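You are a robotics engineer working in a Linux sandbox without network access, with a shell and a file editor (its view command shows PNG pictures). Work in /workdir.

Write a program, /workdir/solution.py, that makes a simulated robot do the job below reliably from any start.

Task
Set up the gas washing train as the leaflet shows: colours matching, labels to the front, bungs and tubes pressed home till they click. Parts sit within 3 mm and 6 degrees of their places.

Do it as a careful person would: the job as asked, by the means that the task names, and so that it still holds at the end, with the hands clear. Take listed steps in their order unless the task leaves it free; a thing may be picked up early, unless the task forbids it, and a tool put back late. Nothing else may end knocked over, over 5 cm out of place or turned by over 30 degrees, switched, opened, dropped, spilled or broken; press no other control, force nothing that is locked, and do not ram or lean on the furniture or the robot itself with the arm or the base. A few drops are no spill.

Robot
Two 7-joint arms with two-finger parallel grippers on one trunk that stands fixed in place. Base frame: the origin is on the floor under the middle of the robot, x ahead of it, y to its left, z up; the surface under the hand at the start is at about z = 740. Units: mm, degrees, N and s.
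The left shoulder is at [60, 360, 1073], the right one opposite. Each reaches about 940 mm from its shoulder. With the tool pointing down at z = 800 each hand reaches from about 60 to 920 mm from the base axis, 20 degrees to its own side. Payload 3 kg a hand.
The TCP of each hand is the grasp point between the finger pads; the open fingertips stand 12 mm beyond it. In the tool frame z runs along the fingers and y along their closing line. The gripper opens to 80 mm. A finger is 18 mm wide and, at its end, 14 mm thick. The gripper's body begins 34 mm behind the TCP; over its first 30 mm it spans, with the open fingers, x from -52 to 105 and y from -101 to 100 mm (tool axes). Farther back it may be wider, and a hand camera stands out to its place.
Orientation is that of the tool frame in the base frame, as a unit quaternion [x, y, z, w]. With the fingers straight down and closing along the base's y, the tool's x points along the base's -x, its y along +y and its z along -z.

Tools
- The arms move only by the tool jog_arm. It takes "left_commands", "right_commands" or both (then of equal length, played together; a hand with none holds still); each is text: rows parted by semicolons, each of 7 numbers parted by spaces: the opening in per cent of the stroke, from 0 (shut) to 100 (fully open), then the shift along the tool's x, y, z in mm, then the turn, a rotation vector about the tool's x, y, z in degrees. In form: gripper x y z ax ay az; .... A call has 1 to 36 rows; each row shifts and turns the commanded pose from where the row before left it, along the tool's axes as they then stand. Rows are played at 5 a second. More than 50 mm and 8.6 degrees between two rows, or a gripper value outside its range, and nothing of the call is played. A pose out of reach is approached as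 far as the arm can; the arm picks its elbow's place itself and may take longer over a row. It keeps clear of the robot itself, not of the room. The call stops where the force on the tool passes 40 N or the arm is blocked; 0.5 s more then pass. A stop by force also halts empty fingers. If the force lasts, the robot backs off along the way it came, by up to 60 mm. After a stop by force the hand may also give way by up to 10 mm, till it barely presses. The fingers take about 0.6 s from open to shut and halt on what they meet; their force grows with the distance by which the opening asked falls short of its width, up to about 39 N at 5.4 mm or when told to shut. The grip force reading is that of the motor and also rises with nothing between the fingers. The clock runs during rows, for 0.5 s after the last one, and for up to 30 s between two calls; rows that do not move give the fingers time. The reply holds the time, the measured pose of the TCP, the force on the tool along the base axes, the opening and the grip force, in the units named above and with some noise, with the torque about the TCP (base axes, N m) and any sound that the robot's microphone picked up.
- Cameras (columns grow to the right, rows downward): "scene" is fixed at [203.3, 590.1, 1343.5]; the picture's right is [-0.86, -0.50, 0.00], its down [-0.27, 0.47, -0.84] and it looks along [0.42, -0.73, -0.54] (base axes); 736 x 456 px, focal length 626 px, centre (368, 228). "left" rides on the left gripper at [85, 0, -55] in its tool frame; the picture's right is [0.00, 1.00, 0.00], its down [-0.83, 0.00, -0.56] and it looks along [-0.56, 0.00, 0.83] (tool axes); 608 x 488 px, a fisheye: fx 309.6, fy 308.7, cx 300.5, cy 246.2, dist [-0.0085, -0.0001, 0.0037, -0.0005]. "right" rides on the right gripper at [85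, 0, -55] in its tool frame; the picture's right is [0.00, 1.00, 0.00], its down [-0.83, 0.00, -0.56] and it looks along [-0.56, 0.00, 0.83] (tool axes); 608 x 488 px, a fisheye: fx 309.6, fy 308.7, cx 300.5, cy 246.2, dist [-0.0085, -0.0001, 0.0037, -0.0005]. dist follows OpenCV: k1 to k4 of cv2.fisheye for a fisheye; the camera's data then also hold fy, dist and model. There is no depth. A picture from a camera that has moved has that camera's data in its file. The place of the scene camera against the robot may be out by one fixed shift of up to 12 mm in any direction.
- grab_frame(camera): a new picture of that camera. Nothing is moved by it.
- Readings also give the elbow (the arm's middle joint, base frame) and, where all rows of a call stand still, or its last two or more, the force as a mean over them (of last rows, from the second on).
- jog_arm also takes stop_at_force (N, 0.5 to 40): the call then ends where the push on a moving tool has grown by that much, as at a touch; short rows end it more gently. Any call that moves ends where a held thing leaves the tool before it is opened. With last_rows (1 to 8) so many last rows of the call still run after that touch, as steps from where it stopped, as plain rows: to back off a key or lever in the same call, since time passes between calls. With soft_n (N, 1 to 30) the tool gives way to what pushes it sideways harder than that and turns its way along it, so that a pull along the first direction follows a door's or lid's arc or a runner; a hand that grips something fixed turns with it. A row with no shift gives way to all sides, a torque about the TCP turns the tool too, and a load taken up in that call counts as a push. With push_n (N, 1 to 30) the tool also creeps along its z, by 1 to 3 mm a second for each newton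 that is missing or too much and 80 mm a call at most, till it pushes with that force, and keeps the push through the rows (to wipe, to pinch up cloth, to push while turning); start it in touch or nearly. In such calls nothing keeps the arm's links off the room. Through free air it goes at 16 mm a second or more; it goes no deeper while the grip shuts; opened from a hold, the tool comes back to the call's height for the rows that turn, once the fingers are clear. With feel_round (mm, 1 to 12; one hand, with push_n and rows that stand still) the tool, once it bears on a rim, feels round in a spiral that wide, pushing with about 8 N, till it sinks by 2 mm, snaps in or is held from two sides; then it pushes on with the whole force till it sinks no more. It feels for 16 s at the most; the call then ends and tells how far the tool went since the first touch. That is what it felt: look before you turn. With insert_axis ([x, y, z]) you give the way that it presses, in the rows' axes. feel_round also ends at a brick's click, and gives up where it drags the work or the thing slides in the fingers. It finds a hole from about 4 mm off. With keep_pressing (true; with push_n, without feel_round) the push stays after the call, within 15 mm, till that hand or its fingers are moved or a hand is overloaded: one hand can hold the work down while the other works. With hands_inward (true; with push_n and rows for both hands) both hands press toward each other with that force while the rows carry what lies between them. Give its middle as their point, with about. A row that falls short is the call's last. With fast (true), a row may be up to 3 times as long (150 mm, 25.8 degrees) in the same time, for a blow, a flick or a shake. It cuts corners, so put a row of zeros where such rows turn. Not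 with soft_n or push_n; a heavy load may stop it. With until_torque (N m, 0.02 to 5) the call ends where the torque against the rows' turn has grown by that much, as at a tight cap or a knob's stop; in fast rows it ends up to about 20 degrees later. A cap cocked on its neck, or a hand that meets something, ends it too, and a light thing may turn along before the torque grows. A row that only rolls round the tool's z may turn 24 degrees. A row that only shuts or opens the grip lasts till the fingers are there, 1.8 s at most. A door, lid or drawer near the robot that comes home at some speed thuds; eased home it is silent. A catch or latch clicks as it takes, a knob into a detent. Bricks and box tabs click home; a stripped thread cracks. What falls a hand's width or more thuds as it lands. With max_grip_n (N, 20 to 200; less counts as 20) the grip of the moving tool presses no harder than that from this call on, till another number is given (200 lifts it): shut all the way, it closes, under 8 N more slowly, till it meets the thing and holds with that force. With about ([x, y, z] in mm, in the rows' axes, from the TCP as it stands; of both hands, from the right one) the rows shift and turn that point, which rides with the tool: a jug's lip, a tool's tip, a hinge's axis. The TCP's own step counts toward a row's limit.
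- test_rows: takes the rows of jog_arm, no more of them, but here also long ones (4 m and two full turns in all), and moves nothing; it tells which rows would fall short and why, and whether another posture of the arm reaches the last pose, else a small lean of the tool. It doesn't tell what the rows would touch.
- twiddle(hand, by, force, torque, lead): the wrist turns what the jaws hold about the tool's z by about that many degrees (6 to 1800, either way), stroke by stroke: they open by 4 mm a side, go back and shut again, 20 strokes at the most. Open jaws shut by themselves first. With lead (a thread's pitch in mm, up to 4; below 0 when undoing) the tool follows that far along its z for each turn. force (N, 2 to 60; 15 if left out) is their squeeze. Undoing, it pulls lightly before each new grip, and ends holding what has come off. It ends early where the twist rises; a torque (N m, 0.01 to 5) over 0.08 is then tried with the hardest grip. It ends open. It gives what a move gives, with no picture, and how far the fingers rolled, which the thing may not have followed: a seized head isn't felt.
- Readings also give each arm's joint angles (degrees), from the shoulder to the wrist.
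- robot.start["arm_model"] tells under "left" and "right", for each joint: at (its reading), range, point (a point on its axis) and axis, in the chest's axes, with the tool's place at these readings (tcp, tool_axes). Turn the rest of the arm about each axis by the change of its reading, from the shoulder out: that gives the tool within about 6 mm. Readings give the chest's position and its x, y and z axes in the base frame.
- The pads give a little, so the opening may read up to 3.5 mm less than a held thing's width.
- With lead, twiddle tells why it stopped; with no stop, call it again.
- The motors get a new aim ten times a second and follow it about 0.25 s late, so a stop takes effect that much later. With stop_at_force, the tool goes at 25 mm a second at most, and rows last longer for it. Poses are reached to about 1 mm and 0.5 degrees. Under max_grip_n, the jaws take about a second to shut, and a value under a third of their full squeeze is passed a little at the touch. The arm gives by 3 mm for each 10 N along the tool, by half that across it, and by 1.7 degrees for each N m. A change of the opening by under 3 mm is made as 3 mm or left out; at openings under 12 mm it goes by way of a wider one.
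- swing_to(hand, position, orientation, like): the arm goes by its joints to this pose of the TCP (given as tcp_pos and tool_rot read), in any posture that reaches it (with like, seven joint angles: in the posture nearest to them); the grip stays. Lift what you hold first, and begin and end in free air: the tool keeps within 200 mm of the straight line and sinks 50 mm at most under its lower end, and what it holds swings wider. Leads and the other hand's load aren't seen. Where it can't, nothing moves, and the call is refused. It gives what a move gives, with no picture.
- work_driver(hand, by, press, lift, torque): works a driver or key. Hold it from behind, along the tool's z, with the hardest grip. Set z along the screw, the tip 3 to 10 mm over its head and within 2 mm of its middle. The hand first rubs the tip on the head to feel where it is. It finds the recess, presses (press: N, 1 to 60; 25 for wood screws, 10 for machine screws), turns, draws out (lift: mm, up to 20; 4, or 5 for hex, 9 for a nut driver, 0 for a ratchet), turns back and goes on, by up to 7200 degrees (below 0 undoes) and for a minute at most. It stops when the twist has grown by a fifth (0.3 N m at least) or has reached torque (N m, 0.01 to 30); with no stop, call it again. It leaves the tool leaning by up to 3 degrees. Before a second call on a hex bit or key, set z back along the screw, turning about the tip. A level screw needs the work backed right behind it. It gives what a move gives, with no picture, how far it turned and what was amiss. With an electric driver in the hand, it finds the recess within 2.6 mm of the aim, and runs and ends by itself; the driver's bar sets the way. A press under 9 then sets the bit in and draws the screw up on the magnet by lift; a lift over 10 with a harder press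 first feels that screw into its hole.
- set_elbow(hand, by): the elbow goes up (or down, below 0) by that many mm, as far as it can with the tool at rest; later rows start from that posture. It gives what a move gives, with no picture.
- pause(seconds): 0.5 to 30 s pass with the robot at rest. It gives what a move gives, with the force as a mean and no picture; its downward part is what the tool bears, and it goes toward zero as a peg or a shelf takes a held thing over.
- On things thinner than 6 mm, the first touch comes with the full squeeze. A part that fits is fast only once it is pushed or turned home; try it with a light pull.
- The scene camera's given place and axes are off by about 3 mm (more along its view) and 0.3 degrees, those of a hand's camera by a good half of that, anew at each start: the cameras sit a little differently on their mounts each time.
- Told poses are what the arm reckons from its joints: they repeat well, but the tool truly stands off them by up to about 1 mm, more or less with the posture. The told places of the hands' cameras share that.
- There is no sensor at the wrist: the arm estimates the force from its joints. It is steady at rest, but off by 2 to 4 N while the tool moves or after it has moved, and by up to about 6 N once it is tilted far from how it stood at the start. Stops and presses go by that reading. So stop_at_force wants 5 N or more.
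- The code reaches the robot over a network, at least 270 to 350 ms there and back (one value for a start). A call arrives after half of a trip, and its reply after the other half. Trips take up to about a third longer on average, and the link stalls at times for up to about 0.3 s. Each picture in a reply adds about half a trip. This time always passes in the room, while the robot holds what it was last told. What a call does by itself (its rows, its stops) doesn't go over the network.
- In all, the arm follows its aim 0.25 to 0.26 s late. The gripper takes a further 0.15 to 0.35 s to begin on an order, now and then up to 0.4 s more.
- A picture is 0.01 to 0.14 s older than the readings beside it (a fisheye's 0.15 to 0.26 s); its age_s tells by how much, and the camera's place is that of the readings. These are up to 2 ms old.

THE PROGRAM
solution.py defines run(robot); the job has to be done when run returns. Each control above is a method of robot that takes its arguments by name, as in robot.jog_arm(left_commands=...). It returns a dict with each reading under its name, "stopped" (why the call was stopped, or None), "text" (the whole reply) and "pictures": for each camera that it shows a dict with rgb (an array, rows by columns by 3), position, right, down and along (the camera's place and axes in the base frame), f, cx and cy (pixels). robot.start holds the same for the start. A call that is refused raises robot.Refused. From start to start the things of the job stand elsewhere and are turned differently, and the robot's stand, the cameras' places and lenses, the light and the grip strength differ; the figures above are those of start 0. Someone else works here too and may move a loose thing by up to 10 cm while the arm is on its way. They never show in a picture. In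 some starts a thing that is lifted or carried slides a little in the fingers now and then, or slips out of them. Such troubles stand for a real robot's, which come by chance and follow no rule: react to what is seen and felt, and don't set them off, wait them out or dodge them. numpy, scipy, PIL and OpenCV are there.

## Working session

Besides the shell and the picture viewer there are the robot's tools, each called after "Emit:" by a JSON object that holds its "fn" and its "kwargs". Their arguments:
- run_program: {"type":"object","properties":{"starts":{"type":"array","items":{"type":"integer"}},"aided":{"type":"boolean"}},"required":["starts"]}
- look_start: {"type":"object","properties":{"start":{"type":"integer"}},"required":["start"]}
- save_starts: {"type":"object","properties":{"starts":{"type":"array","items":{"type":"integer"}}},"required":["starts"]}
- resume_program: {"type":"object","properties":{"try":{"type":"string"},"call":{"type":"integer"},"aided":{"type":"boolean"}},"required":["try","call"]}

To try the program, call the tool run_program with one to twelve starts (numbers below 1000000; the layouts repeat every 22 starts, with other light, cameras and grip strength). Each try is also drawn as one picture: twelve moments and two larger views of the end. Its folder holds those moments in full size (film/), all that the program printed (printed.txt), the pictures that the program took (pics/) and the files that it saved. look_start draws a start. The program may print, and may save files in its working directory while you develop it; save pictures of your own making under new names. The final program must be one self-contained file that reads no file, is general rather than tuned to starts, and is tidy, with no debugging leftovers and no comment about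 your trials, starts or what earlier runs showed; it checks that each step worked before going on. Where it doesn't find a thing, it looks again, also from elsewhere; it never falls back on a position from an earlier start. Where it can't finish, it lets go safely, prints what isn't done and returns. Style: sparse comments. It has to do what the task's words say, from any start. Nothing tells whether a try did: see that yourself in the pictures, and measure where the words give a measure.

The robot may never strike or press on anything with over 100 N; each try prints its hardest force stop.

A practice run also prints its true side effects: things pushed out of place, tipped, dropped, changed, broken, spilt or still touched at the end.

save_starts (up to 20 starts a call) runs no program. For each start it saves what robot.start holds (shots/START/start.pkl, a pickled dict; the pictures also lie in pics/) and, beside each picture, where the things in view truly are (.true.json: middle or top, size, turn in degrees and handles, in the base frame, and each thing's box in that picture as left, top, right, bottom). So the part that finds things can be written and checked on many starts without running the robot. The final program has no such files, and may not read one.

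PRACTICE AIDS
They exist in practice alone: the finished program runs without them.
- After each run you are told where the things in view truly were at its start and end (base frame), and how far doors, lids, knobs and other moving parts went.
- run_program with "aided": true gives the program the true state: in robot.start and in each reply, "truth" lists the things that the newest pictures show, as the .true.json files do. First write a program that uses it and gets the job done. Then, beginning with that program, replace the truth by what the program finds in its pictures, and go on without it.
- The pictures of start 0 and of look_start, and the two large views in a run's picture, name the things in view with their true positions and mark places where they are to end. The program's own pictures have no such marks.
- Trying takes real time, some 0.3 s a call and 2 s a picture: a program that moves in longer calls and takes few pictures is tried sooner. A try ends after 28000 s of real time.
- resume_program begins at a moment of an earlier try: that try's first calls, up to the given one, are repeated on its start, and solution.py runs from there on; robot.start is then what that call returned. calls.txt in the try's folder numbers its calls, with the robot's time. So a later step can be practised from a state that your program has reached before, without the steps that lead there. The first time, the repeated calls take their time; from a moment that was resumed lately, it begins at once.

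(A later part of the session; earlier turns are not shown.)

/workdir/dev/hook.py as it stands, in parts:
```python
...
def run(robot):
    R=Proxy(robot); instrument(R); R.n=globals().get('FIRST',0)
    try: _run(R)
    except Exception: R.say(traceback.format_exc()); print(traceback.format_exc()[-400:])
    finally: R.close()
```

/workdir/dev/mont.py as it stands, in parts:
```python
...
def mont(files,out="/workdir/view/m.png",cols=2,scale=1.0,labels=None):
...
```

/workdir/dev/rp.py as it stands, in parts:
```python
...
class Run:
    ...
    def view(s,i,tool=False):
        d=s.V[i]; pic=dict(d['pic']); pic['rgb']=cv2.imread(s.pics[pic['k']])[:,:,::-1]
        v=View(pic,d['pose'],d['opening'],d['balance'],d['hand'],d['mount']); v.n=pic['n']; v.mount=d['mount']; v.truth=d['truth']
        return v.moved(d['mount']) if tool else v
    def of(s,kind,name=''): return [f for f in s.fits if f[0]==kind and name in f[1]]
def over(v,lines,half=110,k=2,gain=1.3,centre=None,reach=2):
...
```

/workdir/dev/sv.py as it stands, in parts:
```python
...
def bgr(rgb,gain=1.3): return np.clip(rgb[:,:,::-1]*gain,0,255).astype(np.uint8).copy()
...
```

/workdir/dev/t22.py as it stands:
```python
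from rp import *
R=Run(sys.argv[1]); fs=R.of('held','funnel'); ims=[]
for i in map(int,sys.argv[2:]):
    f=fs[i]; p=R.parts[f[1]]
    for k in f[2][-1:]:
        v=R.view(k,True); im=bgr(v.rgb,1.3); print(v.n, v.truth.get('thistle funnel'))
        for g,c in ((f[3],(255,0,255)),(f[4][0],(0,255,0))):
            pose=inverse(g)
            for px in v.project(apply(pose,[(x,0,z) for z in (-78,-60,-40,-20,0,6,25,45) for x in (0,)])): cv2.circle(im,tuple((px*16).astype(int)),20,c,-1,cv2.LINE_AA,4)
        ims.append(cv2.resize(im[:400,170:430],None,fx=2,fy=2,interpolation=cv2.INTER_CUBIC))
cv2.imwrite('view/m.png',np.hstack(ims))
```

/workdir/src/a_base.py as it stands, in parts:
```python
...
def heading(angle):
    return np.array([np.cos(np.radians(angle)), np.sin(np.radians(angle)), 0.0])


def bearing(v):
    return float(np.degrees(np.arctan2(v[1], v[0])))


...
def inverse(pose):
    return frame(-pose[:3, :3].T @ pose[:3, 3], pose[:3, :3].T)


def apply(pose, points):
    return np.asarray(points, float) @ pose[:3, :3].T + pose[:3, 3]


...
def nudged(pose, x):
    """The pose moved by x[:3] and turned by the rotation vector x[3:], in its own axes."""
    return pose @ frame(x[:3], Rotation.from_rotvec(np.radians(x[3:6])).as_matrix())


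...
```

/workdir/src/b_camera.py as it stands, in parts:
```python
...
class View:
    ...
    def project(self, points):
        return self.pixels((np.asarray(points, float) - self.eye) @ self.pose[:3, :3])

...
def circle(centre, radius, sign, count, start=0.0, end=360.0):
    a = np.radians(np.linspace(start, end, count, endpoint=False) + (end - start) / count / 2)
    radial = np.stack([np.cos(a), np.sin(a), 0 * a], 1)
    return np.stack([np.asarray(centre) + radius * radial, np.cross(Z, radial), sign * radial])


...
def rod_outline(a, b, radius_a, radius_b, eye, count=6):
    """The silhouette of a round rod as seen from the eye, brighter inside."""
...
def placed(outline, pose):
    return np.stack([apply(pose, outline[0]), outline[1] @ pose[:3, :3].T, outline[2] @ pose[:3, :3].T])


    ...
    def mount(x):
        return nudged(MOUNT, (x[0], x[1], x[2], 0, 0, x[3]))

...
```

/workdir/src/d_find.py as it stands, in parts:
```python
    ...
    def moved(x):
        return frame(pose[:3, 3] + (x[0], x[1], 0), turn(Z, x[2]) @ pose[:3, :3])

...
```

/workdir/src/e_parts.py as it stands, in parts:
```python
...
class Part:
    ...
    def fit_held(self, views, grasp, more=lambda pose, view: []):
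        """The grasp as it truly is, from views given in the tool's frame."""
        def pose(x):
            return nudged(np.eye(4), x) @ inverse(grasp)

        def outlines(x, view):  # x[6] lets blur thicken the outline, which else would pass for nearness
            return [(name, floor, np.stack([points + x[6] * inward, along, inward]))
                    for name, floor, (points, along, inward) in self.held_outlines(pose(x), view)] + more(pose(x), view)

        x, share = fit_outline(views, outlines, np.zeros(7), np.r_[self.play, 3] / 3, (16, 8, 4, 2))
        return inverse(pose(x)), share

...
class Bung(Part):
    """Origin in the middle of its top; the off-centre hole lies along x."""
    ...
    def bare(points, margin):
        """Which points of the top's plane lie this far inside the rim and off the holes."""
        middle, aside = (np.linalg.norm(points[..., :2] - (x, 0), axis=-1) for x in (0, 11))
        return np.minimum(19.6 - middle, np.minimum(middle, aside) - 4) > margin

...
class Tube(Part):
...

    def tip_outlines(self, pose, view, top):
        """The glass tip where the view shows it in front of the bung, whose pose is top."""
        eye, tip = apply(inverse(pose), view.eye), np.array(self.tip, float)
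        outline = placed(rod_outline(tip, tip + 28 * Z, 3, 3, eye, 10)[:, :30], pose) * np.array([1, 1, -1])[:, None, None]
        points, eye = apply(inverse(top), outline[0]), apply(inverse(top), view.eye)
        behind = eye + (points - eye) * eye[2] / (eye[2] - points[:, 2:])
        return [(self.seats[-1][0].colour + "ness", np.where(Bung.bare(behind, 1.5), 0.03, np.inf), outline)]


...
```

Emit:
{"fn": "resume_program", "kwargs": {"try": "runs/020_start47", "call": 279, "aided": true}}

```text
start 47: the program ran to its end; ended at 637 s after 39 calls; force stops 0; side effects: none; picture: runs/021_start47/film.png
truly, at the start (base frame, mm): generator bottle middle [802.0, -154.0, 782.0], turned -66.0 degrees; wash bottle middle [709.0, 352.0, 782.0], turned -75.0 degrees; trap bottle middle [510.0, 96.0, 782.0], turned -46.0 degrees; red bung middle [664.0, 267.0, 753.0], turned -64.0 degrees; blue bung middle [601.0, -263.0, 753.0], turned 68.0 degrees; yellow bung middle [643.0, -152.0, 753.0], turned -58.0 degrees; blue link tube middle [807.0, 197.0, 805.0], turned -88.0 degrees; yellow link tube middle [814.0, 29.0, 805.0], turned -88.0 degrees; thistle funnel middle [563.0, -63.0, 749.0], turned 0.0 degrees; drying tube middle [803.0, 278.0, 848.0], turned -88.0 degrees; sodium ball middle [649.0, 500.0, 763.0], turned -90.0 degrees; tubing rack middle [810.0, 133.0, 783.0], turned -88.0 degrees; chloride ball middle [711.0, 500.0, 772.0], turned -90.0 degrees; chloride ball middle [649.0, 560.0, 772.0], turned -90.0 degrees; sodium ball middle [711.0, 560.0, 763.0], turned -90.0 degrees; thumb nut middle [810.0, 496.0, 755.0], turned 90.0 degrees
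truly, at the end (base frame, mm): generator bottle middle [635.0, 151.0, 788.0], turned -89.0 degrees; wash bottle middle [636.0, 61.0, 788.0], turned -90.0 degrees; trap bottle middle [636.0, -30.0, 788.0], turned -90.0 degrees; red bung middle [635.0, 151.0, 831.0], turned -89.0 degrees; blue bung middle [636.0, 61.0, 831.0], turned -89.0 degrees; yellow bung middle [636.0, -30.0, 831.0], turned -89.0 degrees; blue link tube middle [635.0, 100.0, 823.0], turned -90.0 degrees; yellow link tube middle [636.0, 10.0, 823.0], turned -90.0 degrees; thistle funnel middle [635.0, 151.0, 844.0], turned -63.0 degrees; drying tube middle [801.0, 278.0, 848.0], turned -87.0 degrees; tubing rack middle [808.0, 134.0, 783.0], turned -87.0 degrees; leaflet middle [967.0, 87.0, 873.0], turned -91.0 degrees; sodium ball middle [649.0, 500.0, 763.0], turned -90.0 degrees; chloride ball middle [711.0, 500.0, 772.0], turned -90.0 degrees; chloride ball middle [649.0, 560.0, 772.0], turned -90.0 degrees
    try: _run(R)
         ~~~~^^^
  File "solution.py", line 1676, in run
    Job(robot).work()
    ~~~~~~~~~~~~~~~^^
  File "solution.py", line 1668, in work
    self.carry_out(move)
    ~~~~~~~~~~~~~~^^^^^^
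  File "solution.py", line 1740, in carry_out
    return co(j,m)
  File "solution.py", line 1772, in _co2
    if _left[0]<=0: raise _Stop()
                    ^^^^^^^^^^^^^
<run_path>._Stop
```

```bash
cd /workdir; sed -i 's/except Exception: R.say(traceback.format_exc()); print(traceback.format_exc()\[-400:\])/except Exception as e: R.say(traceback.format_exc()); print("" if type(e).__name__=="_Stop" else traceback.format_exc()[-400:])/' dev/hook.py; grep -v pic runs/021_start47/log.txt | cut -c1-170 | head -48; OMP_NUM_THREADS=1 python3 dev/t22.py 021 0 1
```

```text
#279 === MOVE thistle funnel right fit 5.78 tool [542.5 -125.8 759.9 y68.1 l141.7] to [637.0 146.4 909.8 y129.5 l133.0] cpu20
280 t560.9 jog r  p[595.2, -91.0, 831.2] w79.6 F[-0.4, -1.8, -0.4] q[11, 29, 14, 122, 73, 26, 66]  
282 t563.3 jog r  p[522.0, -67.8, 830.3] w79.6 F[1.6, -0.6, -0.3] q[12, 24, 19, 131, 87, 21, 56]  
#283 refit thistle funnel 2 [562.2 -62.9 750.1 y-106.9 l85.0] 0.55 0.77 T[563, -63, 749] y0 l85
284 t566.7 jog r  p[522.6, -67.6, 830.3] w46.6 F[1.7, -0.9, -0.2] q[12, 24, 19, 131, 86, 21, 57]  
285 t568.4 jog r  p[541.1, -140.6, 830.5] w46.6 F[0.0, 1.8, 0.9] q[6, 21, 15, 133, 79, 28, 55]  
286 t570.2 jog r  p[541.0, -140.6, 779.9] w46.6 F[-0.6, 1.4, -0.8] q[6, 30, 15, 130, 86, 25, 46]  
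#287 refit thistle funnel 3 [562.3 -62.9 750.1 y-107.2 l85.0] 0.43 0.61 T[563, -63, 749] y0 l85
288 t574.4 jog r stop=9 p[542.5, -125.0, 760.1] w46.6 F[-1.0, 0.2, -1.1] q[7, 34, 16, 126, 89, 23, 44]  
289 t576.3 jog r  p[542.5, -125.1, 760.2] w29.3 F[-1.1, 0.1, -1.1] q[7, 34, 16, 126, 89, 23, 44]  
290 t581.1 jog r stop=14 p[544.2, -124.4, 854.9] w29.3 F[-0.3, -0.2, -0.7] q[8, 19, 15, 133, 77, 27, 61]  
291 t589.3 jog r  p[608.9, 122.4, 1030.3] w29.3 F[0.8, 0.0, 1.1] q[6, 46, 37, 72, 23, 74, -102]  
292 t591.4 swi r  p[608.5, 121.8, 1031.5] w29.3 F[0.6, 0.8, 0.2] q[28, 41, 4, 70, 44, 82, -111]  
294 t593.9 jog r  p[637.7, 146.5, 1032.1] w29.3 F[-0.7, -1.3, -0.7] q[28, 52, 5, 52, 43, 86, -106]  
#295 held thistle funnel 2 [0.2, 0.0, -1.1, -0.7, 0.3, 0.6] tip [0.6, 2.2, -1.7] 0.62
#295 home thistle funnel [634.0 151.5 844.0 y-90.1 l0.0] vs tray [0.0, 2.0]
296 t597.6 jog r  p[653.5, 141.1, 999.2] w29.3 F[-1.1, -1.1, 2.6] q[26, 57, 6, 48, 42, 86, -108]  
#297 held thistle funnel 1 [1.3, -0.1, 0.7, 0.4, -3.8, 0.4] tip [-5.5, -0.0, 7.4] 0.61
#297 home thistle funnel [634.2 151.4 844.0 y-90.1 l0.0] vs tray [0.2, 1.9]
298 t600.5 jog r  p[636.4, 149.1, 994.6] w29.3 F[-0.1, 0.6, 0.0] q[29, 52, 5, 57, 40, 81, -109]  
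299 t601.6 jog r  p[635.3, 149.3, 994.9] w29.3 F[-0.6, -0.4, -0.8] q[29, 52, 5, 57, 40, 80, -109]  
300 t604.3 jog r stop=7 p[635.3, 149.3, 987.8] w29.3 F[0.1, -0.2, 0.1] q[29, 52, 5, 58, 40, 80, -109] stopped in row 8 (right hand): the force on the tool changed by as m
#300 lower 77.30 True
301 t606.0 jog r stop=14 p[635.2, 149.3, 1003.1] w29.3 F[-1.5, -0.2, -0.9] q[29, 51, 5, 57, 40, 81, -108]  
302 t607.4 jog r  p[651.2, 161.0, 1032.8] w29.3 F[-1.0, -0.5, 0.0] q[29, 62, 6, 35, 38, 90, -101]  
304 t610.4 jog r  p[607.1, 122.7, 1032.2] w29.0 F[-1.5, -1.6, 0.4] q[18, 41, 19, 72, 33, 76, -108]  
#305 held thistle funnel 2 [0.8, 0.0, -0.9, -0.0, -0.6, -0.2] tip [-0.3, -0.3, 0.0] 0.72
#305 home thistle funnel [634.2 151.3 844.0 y-90.1 l0.0] vs tray [0.3, 1.8]
306 t614.0 jog r  p[652.7, 142.5, 1000.1] w29.0 F[-0.6, 0.3, -0.3] q[22, 57, 18, 50, 28, 82, -104]  
#307 held thistle funnel 1 [-0.5, 0.0, -1.4, -0.0, 2.0, -0.2] tip [3.2, -0.2, -4.9] 0.77
#307 home thistle funnel [634.5 150.9 844.0 y-90.1 l0.0] vs tray [0.6, 1.4]
308 t616.9 jog r  p[635.7, 149.4, 993.6] w29.0 F[-1.3, 0.7, 2.8] q[21, 53, 20, 57, 30, 78, -105]  
309 t617.9 jog r  p[634.5, 150.7, 992.2] w29.0 F[-1.8, 0.4, 2.1] q[21, 53, 20, 57, 30, 78, -105]  
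310 t624.6 jog r stop=7 p[635.1, 150.0, 911.4] w29.0 F[0.2, 0.1, 7.0] q[21, 59, 20, 59, 30, 72, -110]  
#310 lower 2.33 False
311 t625.9 jog r  p[635.1, 150.0, 911.1] w29.0 F[0.5, -0.9, 9.4] q[21, 59, 20, 60, 30, 72, -110]  
312 t627.2 jog r  p[635.3, 150.3, 910.9] w29.0 F[-0.2, -1.9, 12.3] q[21, 59, 20, 59, 30, 72, -110]  
313 t628.5 jog r  p[635.5, 150.0, 910.5] w29.0 F[-0.5, -1.9, 13.6] q[21, 59, 20, 59, 30, 72, -110]  
314 t629.9 jog r  p[635.7, 150.3, 910.4] w29.0 F[-1.1, -2.8, 15.6] q[21, 59, 20, 59, 30, 72, -110]  
315 t631.1 jog r  p[636.0, 150.0, 909.9] w29.0 F[-0.8, -3.8, 18.4] q[21, 59, 20, 59, 30, 72, -110]  snap
316 t632.4 jog r  p[635.8, 150.3, 909.9] w29.0 F[0.4, -2.2, 8.0] q[21, 59, 20, 59, 30, 72, -110]  
#316 press True ['snap']
317 t634.8 jog r  p[635.6, 150.1, 910.1] w40.0 F[-0.1, 0.3, 1.3] q[21, 59, 20, 59, 30, 72, -110]  
318 t637.3 jog r  p[646.4, 136.3, 974.2] w40.0 F[-0.7, -0.6, -0.6] q[19, 55, 20, 57, 29, 78, -107]  
#318 Traceback (most recent call last):
  File "solution.py", line 1748, in run
    try: _run(R)
         ~~~~^^^
295 {'name': 'thistle funnel', 'centre': [634.0, 149.0, 965.0], 'size': [31.0, 31.0, 155.0], 'yaw': -62.0, 'tilt': 1, 'foot_top_z': [888.0, 1043.0]}
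297 {'name': 'thistle funnel', 'centre': [651.0, 144.0, 933.0], 'size': [31.0, 31.0, 155.0], 'yaw': -62.0, 'tilt': 0, 'foot_top_z': [855.0, 1010.0]}
```

```bash
cd /workdir && export OMP_NUM_THREADS=1 && cat > dev/t22.py <<'E'
from rp import *
R=Run(sys.argv[1]); fs=R.of('held',sys.argv[2]); ims=[]
for i in map(int,sys.argv[3:]):
    f=fs[i]; p=R.parts[f[1]]
    for k in f[2][-1:]:
        v=R.view(k,True); c=v.project([apply(inverse(f[3]),p.tip)])[0]+(0,10); k=5; half=45
        M=np.array([[k,0,half*k-k*c[0]],[0,k,half*k-k*c[1]]],float)
        im=cv2.warpAffine(bgr(v.rgb,1.3),M,(2*half*k,)*2,flags=cv2.INTER_CUBIC)
        for g,col in ((f[3],(255,0,255)),(f[4][0],(0,255,0))):
            for px in v.project(apply(inverse(g),[p.tip])): cv2.circle(im,tuple(((px-c+half)*k*16).astype(int)),30,col,-1,cv2.LINE_AA,4)
        ims.append(im)
mont(ims,cols=4)
E
python3 dev/t22.py 021 funnel 0 1 2 3
```

```text
(no output)
```

View /workdir/view/m.png

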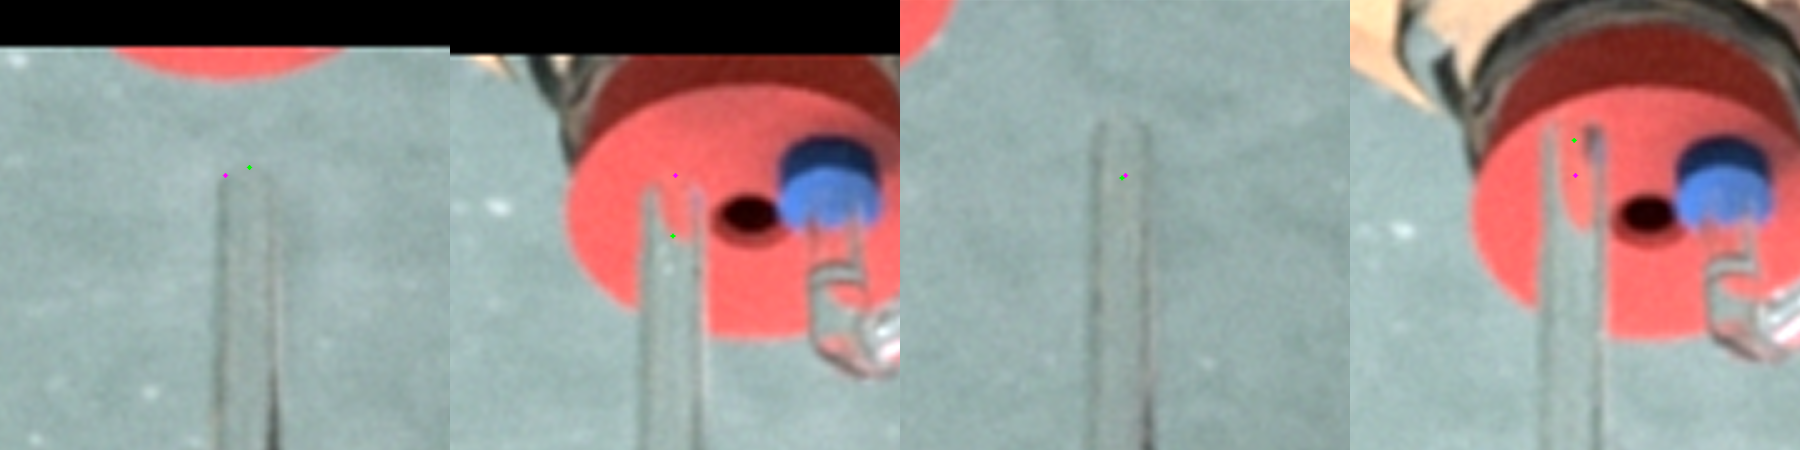

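```bash
cd /workdir && export OMP_NUM_THREADS=1 && cat > dev/t24.py <<'E'
from rp import *
ims=[];lab=[]
for run in sys.argv[1:]:
  R=Run(run)
  for f in R.of('held',''):
    p=R.parts[f[1]]
    if not isinstance(p,Tube) or len(f[2])!=1 or (run=='020_start47' and 'funnel' in f[1]): continue
    v=R.view(f[2][0],True); c=v.project([apply(inverse(f[4][0]),p.tip)])[0]; k=4; half=40
    M=np.array([[k,0,half*k-k*c[0]],[0,k,half*k-k*c[1]]],float)
    im=cv2.warpAffine(bgr(v.rgb,1.2),M,(2*half*k,)*2,flags=cv2.INTER_CUBIC)
    for g,col in ((f[3],(255,0,255)),(f[4][0],(0,255,0))):
        for px in v.project(apply(inverse(g),[p.tip])): cv2.circle(im,tuple(((px-c+half)*k*16).astype(int)),30,col,-1,cv2.LINE_AA,4)
    ims.append(im); lab.append(f'{run[1:3]}{run[-2:]} {v.n} {f[1][:8]}')
mont(ims,cols=5,labels=lab)
E
python3 dev/t24.py 019 020_start47 020_start48
```

```text
(no output)
```

View /workdir/view/m.png

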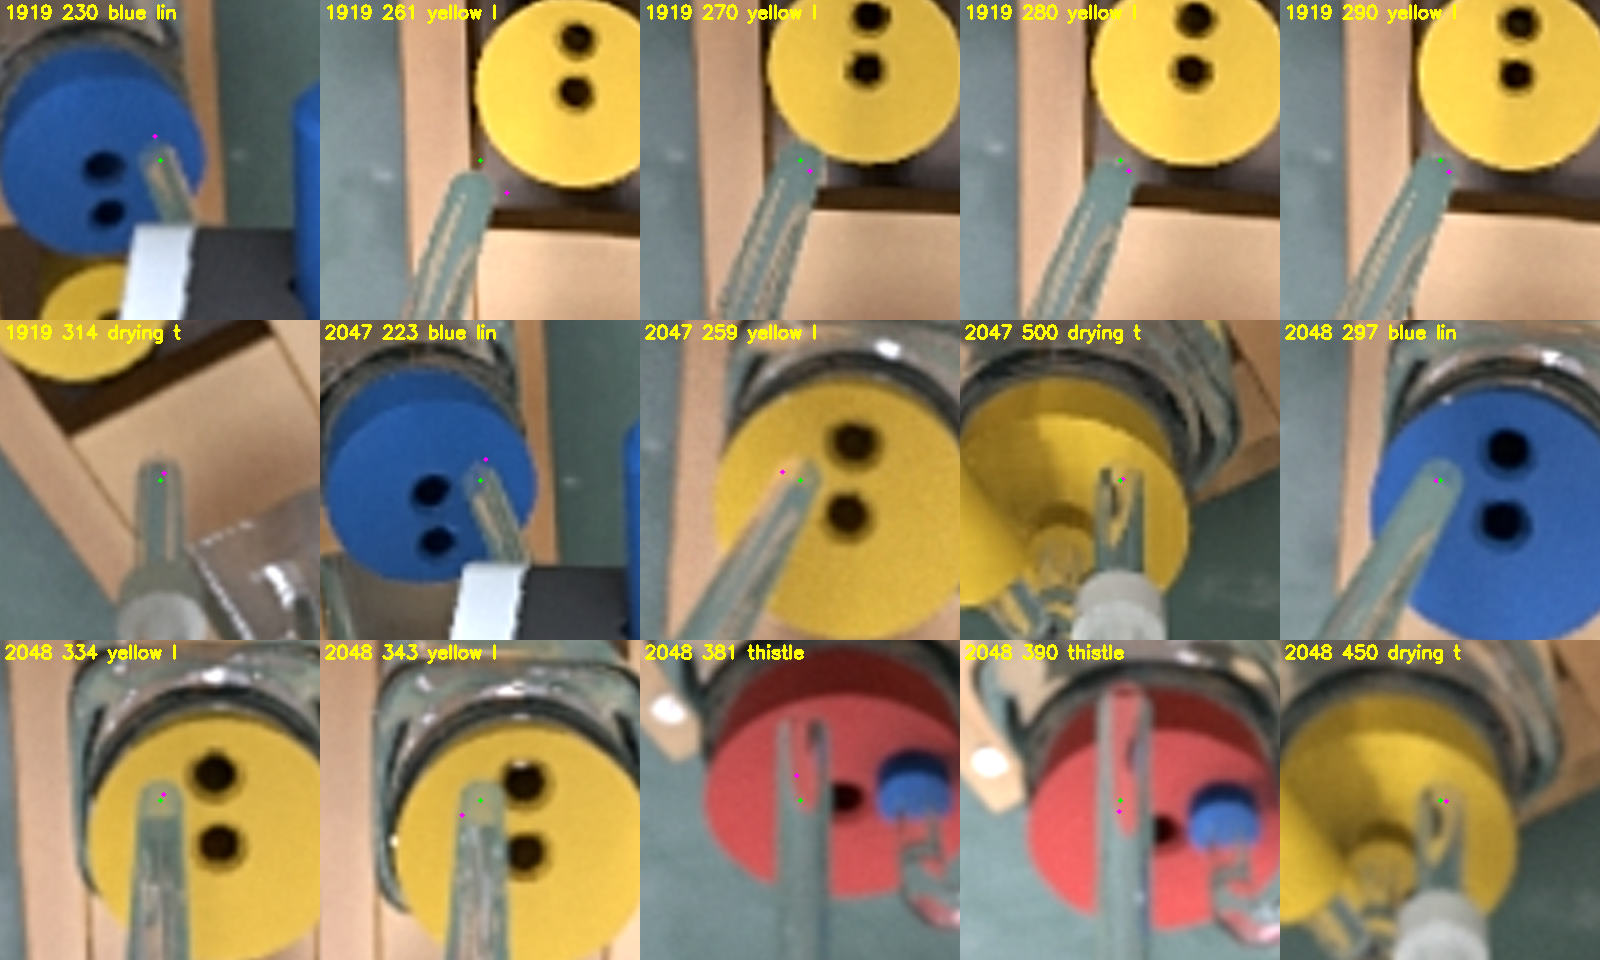

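```bash
cd /workdir && export OMP_NUM_THREADS=1 && python3 - <<'E'
p='src/e_parts.py'; s=open(p).read()
s=s.replace('''        """The glass tip where the view shows it in front of the bung, whose pose is top."""
        eye, tip = apply(inverse(pose), view.eye), np.array(self.tip, float)
        outline = placed(rod_outline(tip, tip + 28 * Z, 3, 3, eye, 10)[:, :30], pose) * np.array([1, 1, -1])[:, None, None]
''','''        """The glass tip in front of the bung, whose pose is top. Its middle is clear: only the walls show its end."""
        eye, tip = apply(inverse(pose), view.eye), np.array(self.tip, float)
        sides = rod_outline(tip, tip + 28 * Z, 3, 3, eye, 10)[:, :20] * np.array([1, 1, -1])[:, None, None]
        away = bearing(tip - eye)
        ends = [(tip + 3 * heading(away + a), heading(away + 90), -Z) for a in (-56, -48, -40, 40, 48, 56)]
        outline = placed(np.concatenate([sides, np.stack(ends, 1)], 1), pose)
''')
s=s.replace("np.r_[self.play, 3] / 3, (16, 8, 4, 2))","np.r_[self.play, 3] / 3, (16, 12, 8, 4, 2))")
open(p,'w').write(s)
E
cat > dev/t25.py <<'E'
from rp import *
np.set_printoptions(precision=1,suppress=True,linewidth=170)
ims=[];lab=[]; rng=np.random.default_rng(0)
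for run in sys.argv[1:]:
  R=Run(run)
  for f in R.of('held',''):
    p=R.parts[f[1]]
    if not isinstance(p,Tube) or len(f[2])!=1 or (run.startswith('020') and 'funnel' in f[1] and R.V[f[2][0]]['pic']['n']!=381): continue
    v0=R.view(f[2][0]); v=v0.moved(v0.mount); top=v0.mount@inverse(v0.pose)@f[5][-1][1]
    more=lambda pose,seen:p.tip_outlines(pose,seen,top)
    g,sh=p.fit_held([v],f[3],more); t0=apply(inverse(g),p.tip); E=[]
    for k in range(8):
        g1=inverse(nudged(np.eye(4),rng.normal(size=6)*np.array(p.play)/2.5)@inverse(g)); g2,s2=p.fit_held([v],g1,more)
        d=v.project([apply(inverse(g2),p.tip),t0,apply(inverse(g1),p.tip)]); E.append(f'{np.linalg.norm(d[2]-d[1]):.0f}>{np.linalg.norm(d[0]-d[1]):.1f}')
    print(run,v.n,f[1][:8],t0-apply(inverse(f[4][0]),p.tip),round(sh,2),*E)
    im=over(v,more(inverse(g),v),half=32,k=5,gain=1.2,centre=v.project([t0])[0]); cv2.circle(im,(160,160),2,(255,0,0),-1)
    ims.append(im); lab.append(f'{run[1:3]}{run[-2:]} {v.n} {f[1][:8]}')
mont(ims,cols=5,labels=lab)
E
python3 dev/t25.py 020_start47 020_start48 021
```

```text
020_start47 223 blue lin [ 2.7 -1.1  1.5] 0.77 2>0.1 5>0.1 5>0.1 7>0.1 4>0.1 2>0.1 9>0.1 8>0.2
020_start47 259 yellow l [ 1.2  0.2 -1. ] 0.77 7>0.2 8>0.3 3>0.2 13>0.3 7>0.2 4>0.3 9>0.1 5>0.1
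020_start47 500 drying t [ 4.   0.  -0.3] 0.56 2>0.2 3>0.4 5>0.3 6>0.3 2>0.4 8>0.1 6>0.3 3>0.3
020_start48 297 blue lin [ 3.5  1.1 -1.1] 0.68 4>0.1 3>0.3 14>0.1 1>0.9 6>0.2 11>0.0 2>0.1 9>0.2
020_start48 334 yellow l [ 4.6 -0.  -2.9] 0.57 11>0.6 9>0.7 8>0.8 3>0.8 18>0.7 9>0.7 10>0.8 17>0.1
020_start48 343 yellow l [ 3.2  0.2 -1.9] 0.61 10>3.0 7>3.0 5>2.4 7>2.9 7>2.3 8>2.4 8>3.0 6>3.0
020_start48 381 thistle  [ 11.5   0.4 -13.4] 0.62 10>0.2 7>17.5 18>17.5 4>0.3 3>0.3 8>5.6 2>0.2 2>0.3
020_start48 450 drying t [ 4.2 -0.  -0.8] 0.69 3>0.0 3>0.1 2>0.1 6>0.1 5>0.1 1>0.2 4>0.2 5>0.1
021 297 thistle  [ 5.7 -0.2 -7.8] 0.67 7>0.0 5>0.0 1>0.1 8>0.1 19>0.6 5>10.4 7>0.1 7>0.1
021 307 thistle  [ 2.5 -0.1 -3.5] 0.72 6>0.1 6>0.2 4>0.2 4>0.1 14>0.1 6>0.1 11>0.2 18>20.3
```

View /workdir/view/m.png

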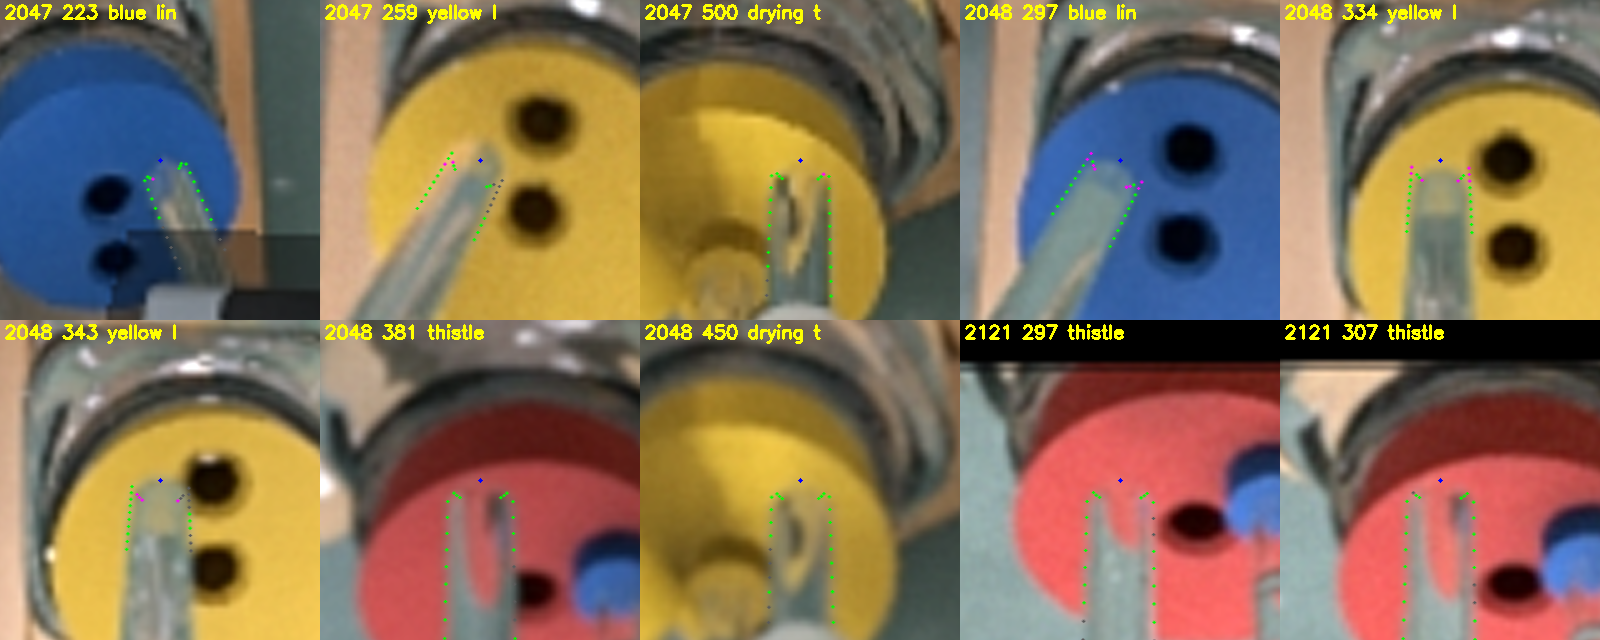

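```bash
cd /workdir && export OMP_NUM_THREADS=1 && python3 - <<'E'
p='src/e_parts.py'; s=open(p).read()
s=s.replace('''        away = bearing(tip - eye)
        ends = [(tip + 3 * heading(away + a), heading(away + 90), -Z) for a in (-56, -48, -40, 40, 48, 56)]''','''        near = bearing(eye - tip)
        ends = [(tip + 3 * heading(near + a), heading(near + 90), -Z) for a in (-56, -48, -40, 40, 48, 56)]''')
open(p,'w').write(s)
E
python3 dev/t25.py 020_start47 020_start48 021
```

```text
020_start47 223 blue lin [-0.2 -0.1  0.3] 0.7 2>0.1 5>0.0 5>0.0 7>0.1 3>0.0 2>0.0 9>0.0 8>0.2
020_start47 259 yellow l [ 0.4  0.1 -0.5] 0.74 7>0.0 8>0.1 3>0.1 13>0.1 7>0.1 4>0.2 9>0.1 5>0.2
020_start47 500 drying t [ 0.8 -0.1 -1.7] 0.57 2>0.1 2>0.1 5>0.2 6>0.2 2>0.0 8>0.2 6>0.1 3>0.2
020_start48 297 blue lin [ 0.2  0.  -0.3] 0.83 4>0.0 3>0.0 14>0.0 1>0.0 6>0.0 10>0.0 2>0.0 9>0.0
020_start48 334 yellow l [ 0.5 -0.  -0.6] 0.74 11>0.0 9>0.0 8>0.0 3>0.0 18>0.6 9>0.0 10>0.1 17>0.0
020_start48 343 yellow l [ 0.3  0.  -0.3] 0.67 10>0.3 7>0.2 5>0.2 7>0.1 7>0.2 8>0.1 8>0.3 6>0.3
020_start48 381 thistle  [ 8.7  0.4 -9.9] 0.6 10>0.2 7>0.2 18>1.4 4>0.3 3>0.4 7>1.3 2>0.2 2>0.3
020_start48 450 drying t [-0.2 -0.   0.1] 0.58 3>0.1 2>0.1 2>0.2 6>0.1 5>0.1 1>0.1 4>0.1 5>0.1
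021 297 thistle  [ 3.1 -0.1 -4.2] 0.72 7>10.3 5>0.0 1>0.1 7>0.1 18>1.6 5>10.3 7>0.1 7>0.0
021 307 thistle  [-0.1  0.   0.1] 0.76 6>0.0 5>2.0 4>0.1 3>0.0 14>0.1 6>0.1 11>0.0 18>19.5
```

```bash
cd /workdir && export OMP_NUM_THREADS=1 && python3 - <<'E'
p='src/e_parts.py'; s=open(p).read()
s=s.replace("def tip_outlines(self, pose, view, top):","def tip_outlines(self, pose, view, top, with_end):")
s=s.replace("for a in (-56, -48, -40, 40, 48, 56)]","for a in (-60, -54, -48, 48, 54, 60)]")
s=s.replace("outline = placed(np.concatenate([sides, np.stack(ends, 1)], 1), pose)","outline = placed(np.concatenate([sides, np.stack(ends, 1)], 1) if with_end else sides, pose)")
s=s.replace("(16, 12, 8, 4, 2))","(16, 8, 4, 2))")
open(p,'w').write(s)
p='dev/t25.py'; s=open(p).read()
s=s.replace("more=lambda pose,seen:p.tip_outlines(pose,seen,top)","""more=lambda pose,seen:p.tip_outlines(pose,seen,top,True)
    def two(g):
        g,_=p.fit_held([v],g,lambda pose,seen:p.tip_outlines(pose,seen,top,False)); return p.fit_held([v],g,more)""")
s=s.replace("p.fit_held([v],f[3],more)","two(f[3])").replace("p.fit_held([v],g1,more)","two(g1)")
open(p,'w').write(s)
E
python3 dev/t25.py 020_start47 020_start48 021
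```

```text
020_start47 223 blue lin [-0.1 -0.2  0.5] 0.72 2>0.0 5>0.0 5>0.0 7>0.0 3>0.0 2>0.0 9>0.0 8>0.0
020_start47 259 yellow l [ 0.5  0.1 -0.6] 0.75 7>0.0 8>0.0 3>5.4 13>0.0 7>0.0 4>5.5 9>0.0 5>0.0
020_start47 500 drying t [ 0.4 -0.  -0.5] 0.66 2>0.2 3>0.2 5>0.0 6>0.1 2>0.1 8>0.1 6>0.1 3>0.0
020_start48 297 blue lin [ 0.3  0.  -0.4] 0.85 4>0.0 3>0.0 14>0.0 1>0.0 6>0.0 10>0.0 2>0.0 9>0.0
020_start48 334 yellow l [ 0.6 -0.  -0.8] 0.73 11>0.0 9>0.0 8>0.0 3>0.0 18>0.0 9>0.0 10>0.0 17>0.0
020_start48 343 yellow l [ 0.6  0.1 -0.5] 0.67 10>0.0 7>0.0 5>0.1 7>0.0 7>0.1 8>0.0 8>0.1 6>0.1
020_start48 381 thistle  [  8.8   0.5 -10. ] 0.62 10>5.0 7>0.3 18>0.2 4>0.3 3>0.3 7>0.2 2>0.3 2>0.3
020_start48 450 drying t [ 0.  -0.   0.1] 0.58 3>0.1 2>0.1 2>0.1 6>0.1 5>0.2 1>0.0 4>0.1 5>0.1
021 297 thistle  [ 3.2 -0.1 -4.4] 0.69 7>0.0 5>0.0 1>0.1 7>0.1 18>0.0 5>0.0 7>0.0 7>0.0
021 307 thistle  [-0.   0.  -0.3] 0.73 6>0.0 5>0.0 4>0.1 3>0.0 14>0.0 6>0.0 11>0.1 18>0.1
```

```bash
cd /workdir && export OMP_NUM_THREADS=1 && cp src/e_parts.py /tmp/e.bak && sed -i 's/return \[(self.seats\[-1\]\[0\].colour + "ness", np.where(Bung.bare(behind, 1.5), 0.03, np.inf), outline)\]/return [(self.seats[-1][0].colour + " tint", np.where(Bung.bare(behind, 1.5), 0.03, np.inf), outline)]/' src/e_parts.py && python3 dev/t25.py 020_start47 020_start48 021
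```

```text
020_start47 223 blue lin [ 0.2 -0.2  0.6] 0.74 2>0.1 5>0.0 5>0.1 7>0.0 3>0.0 2>0.0 9>0.1 8>0.1
020_start47 259 yellow l [ 1.3 -0.2 -1. ] 0.8 7>0.0 8>0.0 3>0.0 13>0.0 7>0.0 4>0.0 9>0.0 5>0.0
020_start47 500 drying t [ 1.2  0.1 -2.4] 0.41 2>8.2 2>6.3 5>1.7 6>6.8 2>6.4 8>7.4 6>0.3 3>1.6
020_start48 297 blue lin [ 0.6  0.1 -0.6] 0.83 4>0.0 3>0.0 14>0.0 1>0.0 6>0.0 10>0.0 2>0.0 9>0.0
020_start48 334 yellow l [ 0.9  0.1 -1. ] 0.74 11>0.0 9>0.0 8>0.1 3>0.1 18>0.0 9>0.0 10>0.0 17>0.0
020_start48 343 yellow l [ 0.8 -0.1 -0.6] 0.62 10>0.1 7>0.0 5>0.0 7>0.0 7>0.0 8>0.0 8>0.1 6>0.1
020_start48 381 thistle  [  8.9   0.4 -10.1] 0.59 10>6.2 7>0.3 18>0.3 4>0.3 3>0.4 7>0.2 2>0.3 2>0.4
020_start48 450 drying t [ 0.2  0.3 -0.2] 0.52 3>0.1 2>0.1 2>0.1 6>0.1 5>0.0 1>0.1 4>0.1 5>0.1
021 297 thistle  [ 3.3 -0.1 -4.6] 0.7 7>0.0 5>0.0 1>0.1 7>0.0 18>0.0 5>0.0 7>0.0 7>0.0
021 307 thistle  [-0.   0.  -0.3] 0.76 6>0.1 5>0.2 4>0.2 3>0.2 14>0.2 6>0.3 11>0.1 18>0.1
```

```bash
cd /workdir && export OMP_NUM_THREADS=1 && cp /tmp/e.bak src/e_parts.py && python3 - <<'E'
p='src/e_parts.py'; s=open(p).read()
s=s.replace('''[(self.seats[-1][0].colour + "ness", np.where(Bung.bare(behind, 1.5), 0.03, np.inf), outline)]''','''[(self.seats[-1][0].colour + ("ness" if with_end else " tint"), np.where(Bung.bare(behind, 1.5), 0.03, np.inf), outline)]''')
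open(p,'w').write(s)
E
python3 dev/t25.py 020_start47 020_start48 021 | cut -c8-; sed -i 's/("ness" if with_end else " tint")/""/' src/e_parts.py; python3 dev/t25.py 020_start47 020_start48 021 | cut -c8-;  cp /tmp/e.bak src/e_parts.py
```

```text
rt47 223 blue lin [-0.  -0.2  0.5] 0.72 2>0.0 5>0.0 5>0.0 7>0.0 3>0.0 2>0.0 9>0.0 8>0.1
rt47 259 yellow l [ 0.5  0.1 -0.6] 0.75 7>0.0 8>0.0 3>0.1 13>0.0 7>0.1 4>0.0 9>0.0 5>0.0
rt47 500 drying t [ 1.7 -0.1 -2.8] 0.57 2>0.0 2>0.2 5>0.1 6>0.2 2>0.0 8>0.0 6>0.2 3>0.1
rt48 297 blue lin [ 0.3  0.  -0.4] 0.83 4>0.0 3>0.0 14>0.0 1>0.0 6>0.0 10>0.0 2>0.0 9>0.0
rt48 334 yellow l [ 0.6 -0.  -0.8] 0.73 11>0.0 9>0.0 8>0.0 3>0.0 18>0.0 9>0.0 10>0.0 17>0.0
rt48 343 yellow l [ 0.6  0.1 -0.5] 0.67 10>0.0 7>0.0 5>0.0 7>0.0 7>0.0 8>0.0 8>0.0 6>0.0
rt48 381 thistle  [  8.8   0.4 -10.1] 0.6 10>5.6 7>0.3 18>0.3 4>0.3 3>0.4 7>0.3 2>0.3 2>0.3
rt48 450 drying t [ 0.6 -0.  -0.9] 0.56 3>0.1 2>0.1 2>0.1 6>0.1 5>0.1 1>0.1 4>0.1 5>0.0
 thistle  [ 3.2 -0.1 -4.4] 0.69 7>0.1 5>0.0 1>0.1 7>0.1 18>0.0 5>0.0 7>0.0 7>0.0
 thistle  [-0.   0.  -0.3] 0.72 6>0.1 5>0.0 4>0.1 3>0.0 14>0.0 6>0.0 11>0.1 18>0.1
rt47 223 blue lin [-0.6 -0.1  0.2] 0.73 2>0.0 5>0.0 5>0.0 7>0.0 3>0.0 2>0.0 9>0.0 8>0.0
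rt47 259 yellow l [ 0.7 -0.3 -0.6] 0.83 7>0.0 8>0.0 3>0.1 13>0.0 7>0.0 4>0.1 9>0.0 5>0.1
rt47 500 drying t [ 0.1 -0.  -1.8] 0.54 2>0.0 2>0.3 5>0.3 6>0.3 2>0.0 8>0.0 6>0.3 3>0.3
rt48 297 blue lin [ 0.1  0.1 -0.4] 0.83 4>0.0 3>0.0 14>0.0 1>0.0 6>0.0 10>0.0 2>0.0 9>0.0
rt48 334 yellow l [ 0.5  0.1 -0.7] 0.76 11>0.0 9>0.0 8>0.0 3>0.0 18>0.0 9>0.0 10>0.0 17>0.0
rt48 343 yellow l [ 0.3  0.1 -0.4] 0.67 10>0.0 7>0.0 5>0.0 7>0.0 7>0.0 8>0.0 8>0.0 6>0.0
rt48 381 thistle  [ 8.5  0.4 -9.7] 0.58 10>0.2 7>0.2 18>0.2 4>0.2 3>0.2 7>0.2 2>0.2 2>0.2
rt48 450 drying t [-0.7  0.1  0.3] 0.6 3>0.1 2>0.1 2>0.1 6>0.1 5>0.0 1>0.0 4>0.0 5>0.1
 thistle  [ 2.9 -0.1 -4. ] 0.68 7>0.0 5>0.0 1>0.1 7>0.0 18>0.0 5>0.0 7>0.0 7>0.0
 thistle  [-0.6  0.   0.7] 0.75 6>0.0 5>0.0 4>0.0 3>0.0 14>0.0 6>0.1 11>0.1 18>0.1
```

```bash
cd /workdir && export OMP_NUM_THREADS=1 && python3 - <<'E'
p='src/e_parts.py'; s=open(p).read()
s=s.replace('''[(self.seats[-1][0].colour + "ness", np.where(Bung.bare''','''[(self.seats[-1][0].colour, np.where(Bung.bare''')
open(p,'w').write(s)
E
cat > dev/t26.py <<'E'
from rp import *
ims=[]
for run in sys.argv[1:]:
  R=Run(run)
  for f in R.of('held','drying')[-2:]:
    p=R.parts[f[1]]; v=R.view(f[2][-1],True); pose=inverse(f[4][0]); eye=apply(inverse(pose),v.eye)
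    L=[('light',0.03,placed(np.concatenate([rod_outline(0*Z,6*Z,5.2,5.2,eye),rod_outline(39*Z,74*Z,8.6,8.6,eye,10)],1),pose))]
    ims.append(over(v,L,half=130,k=1.6,centre=(300,290)))
mont(ims,cols=4)
E
python3 dev/t26.py 020_start47 020_start48
```

```text
(no output)
```

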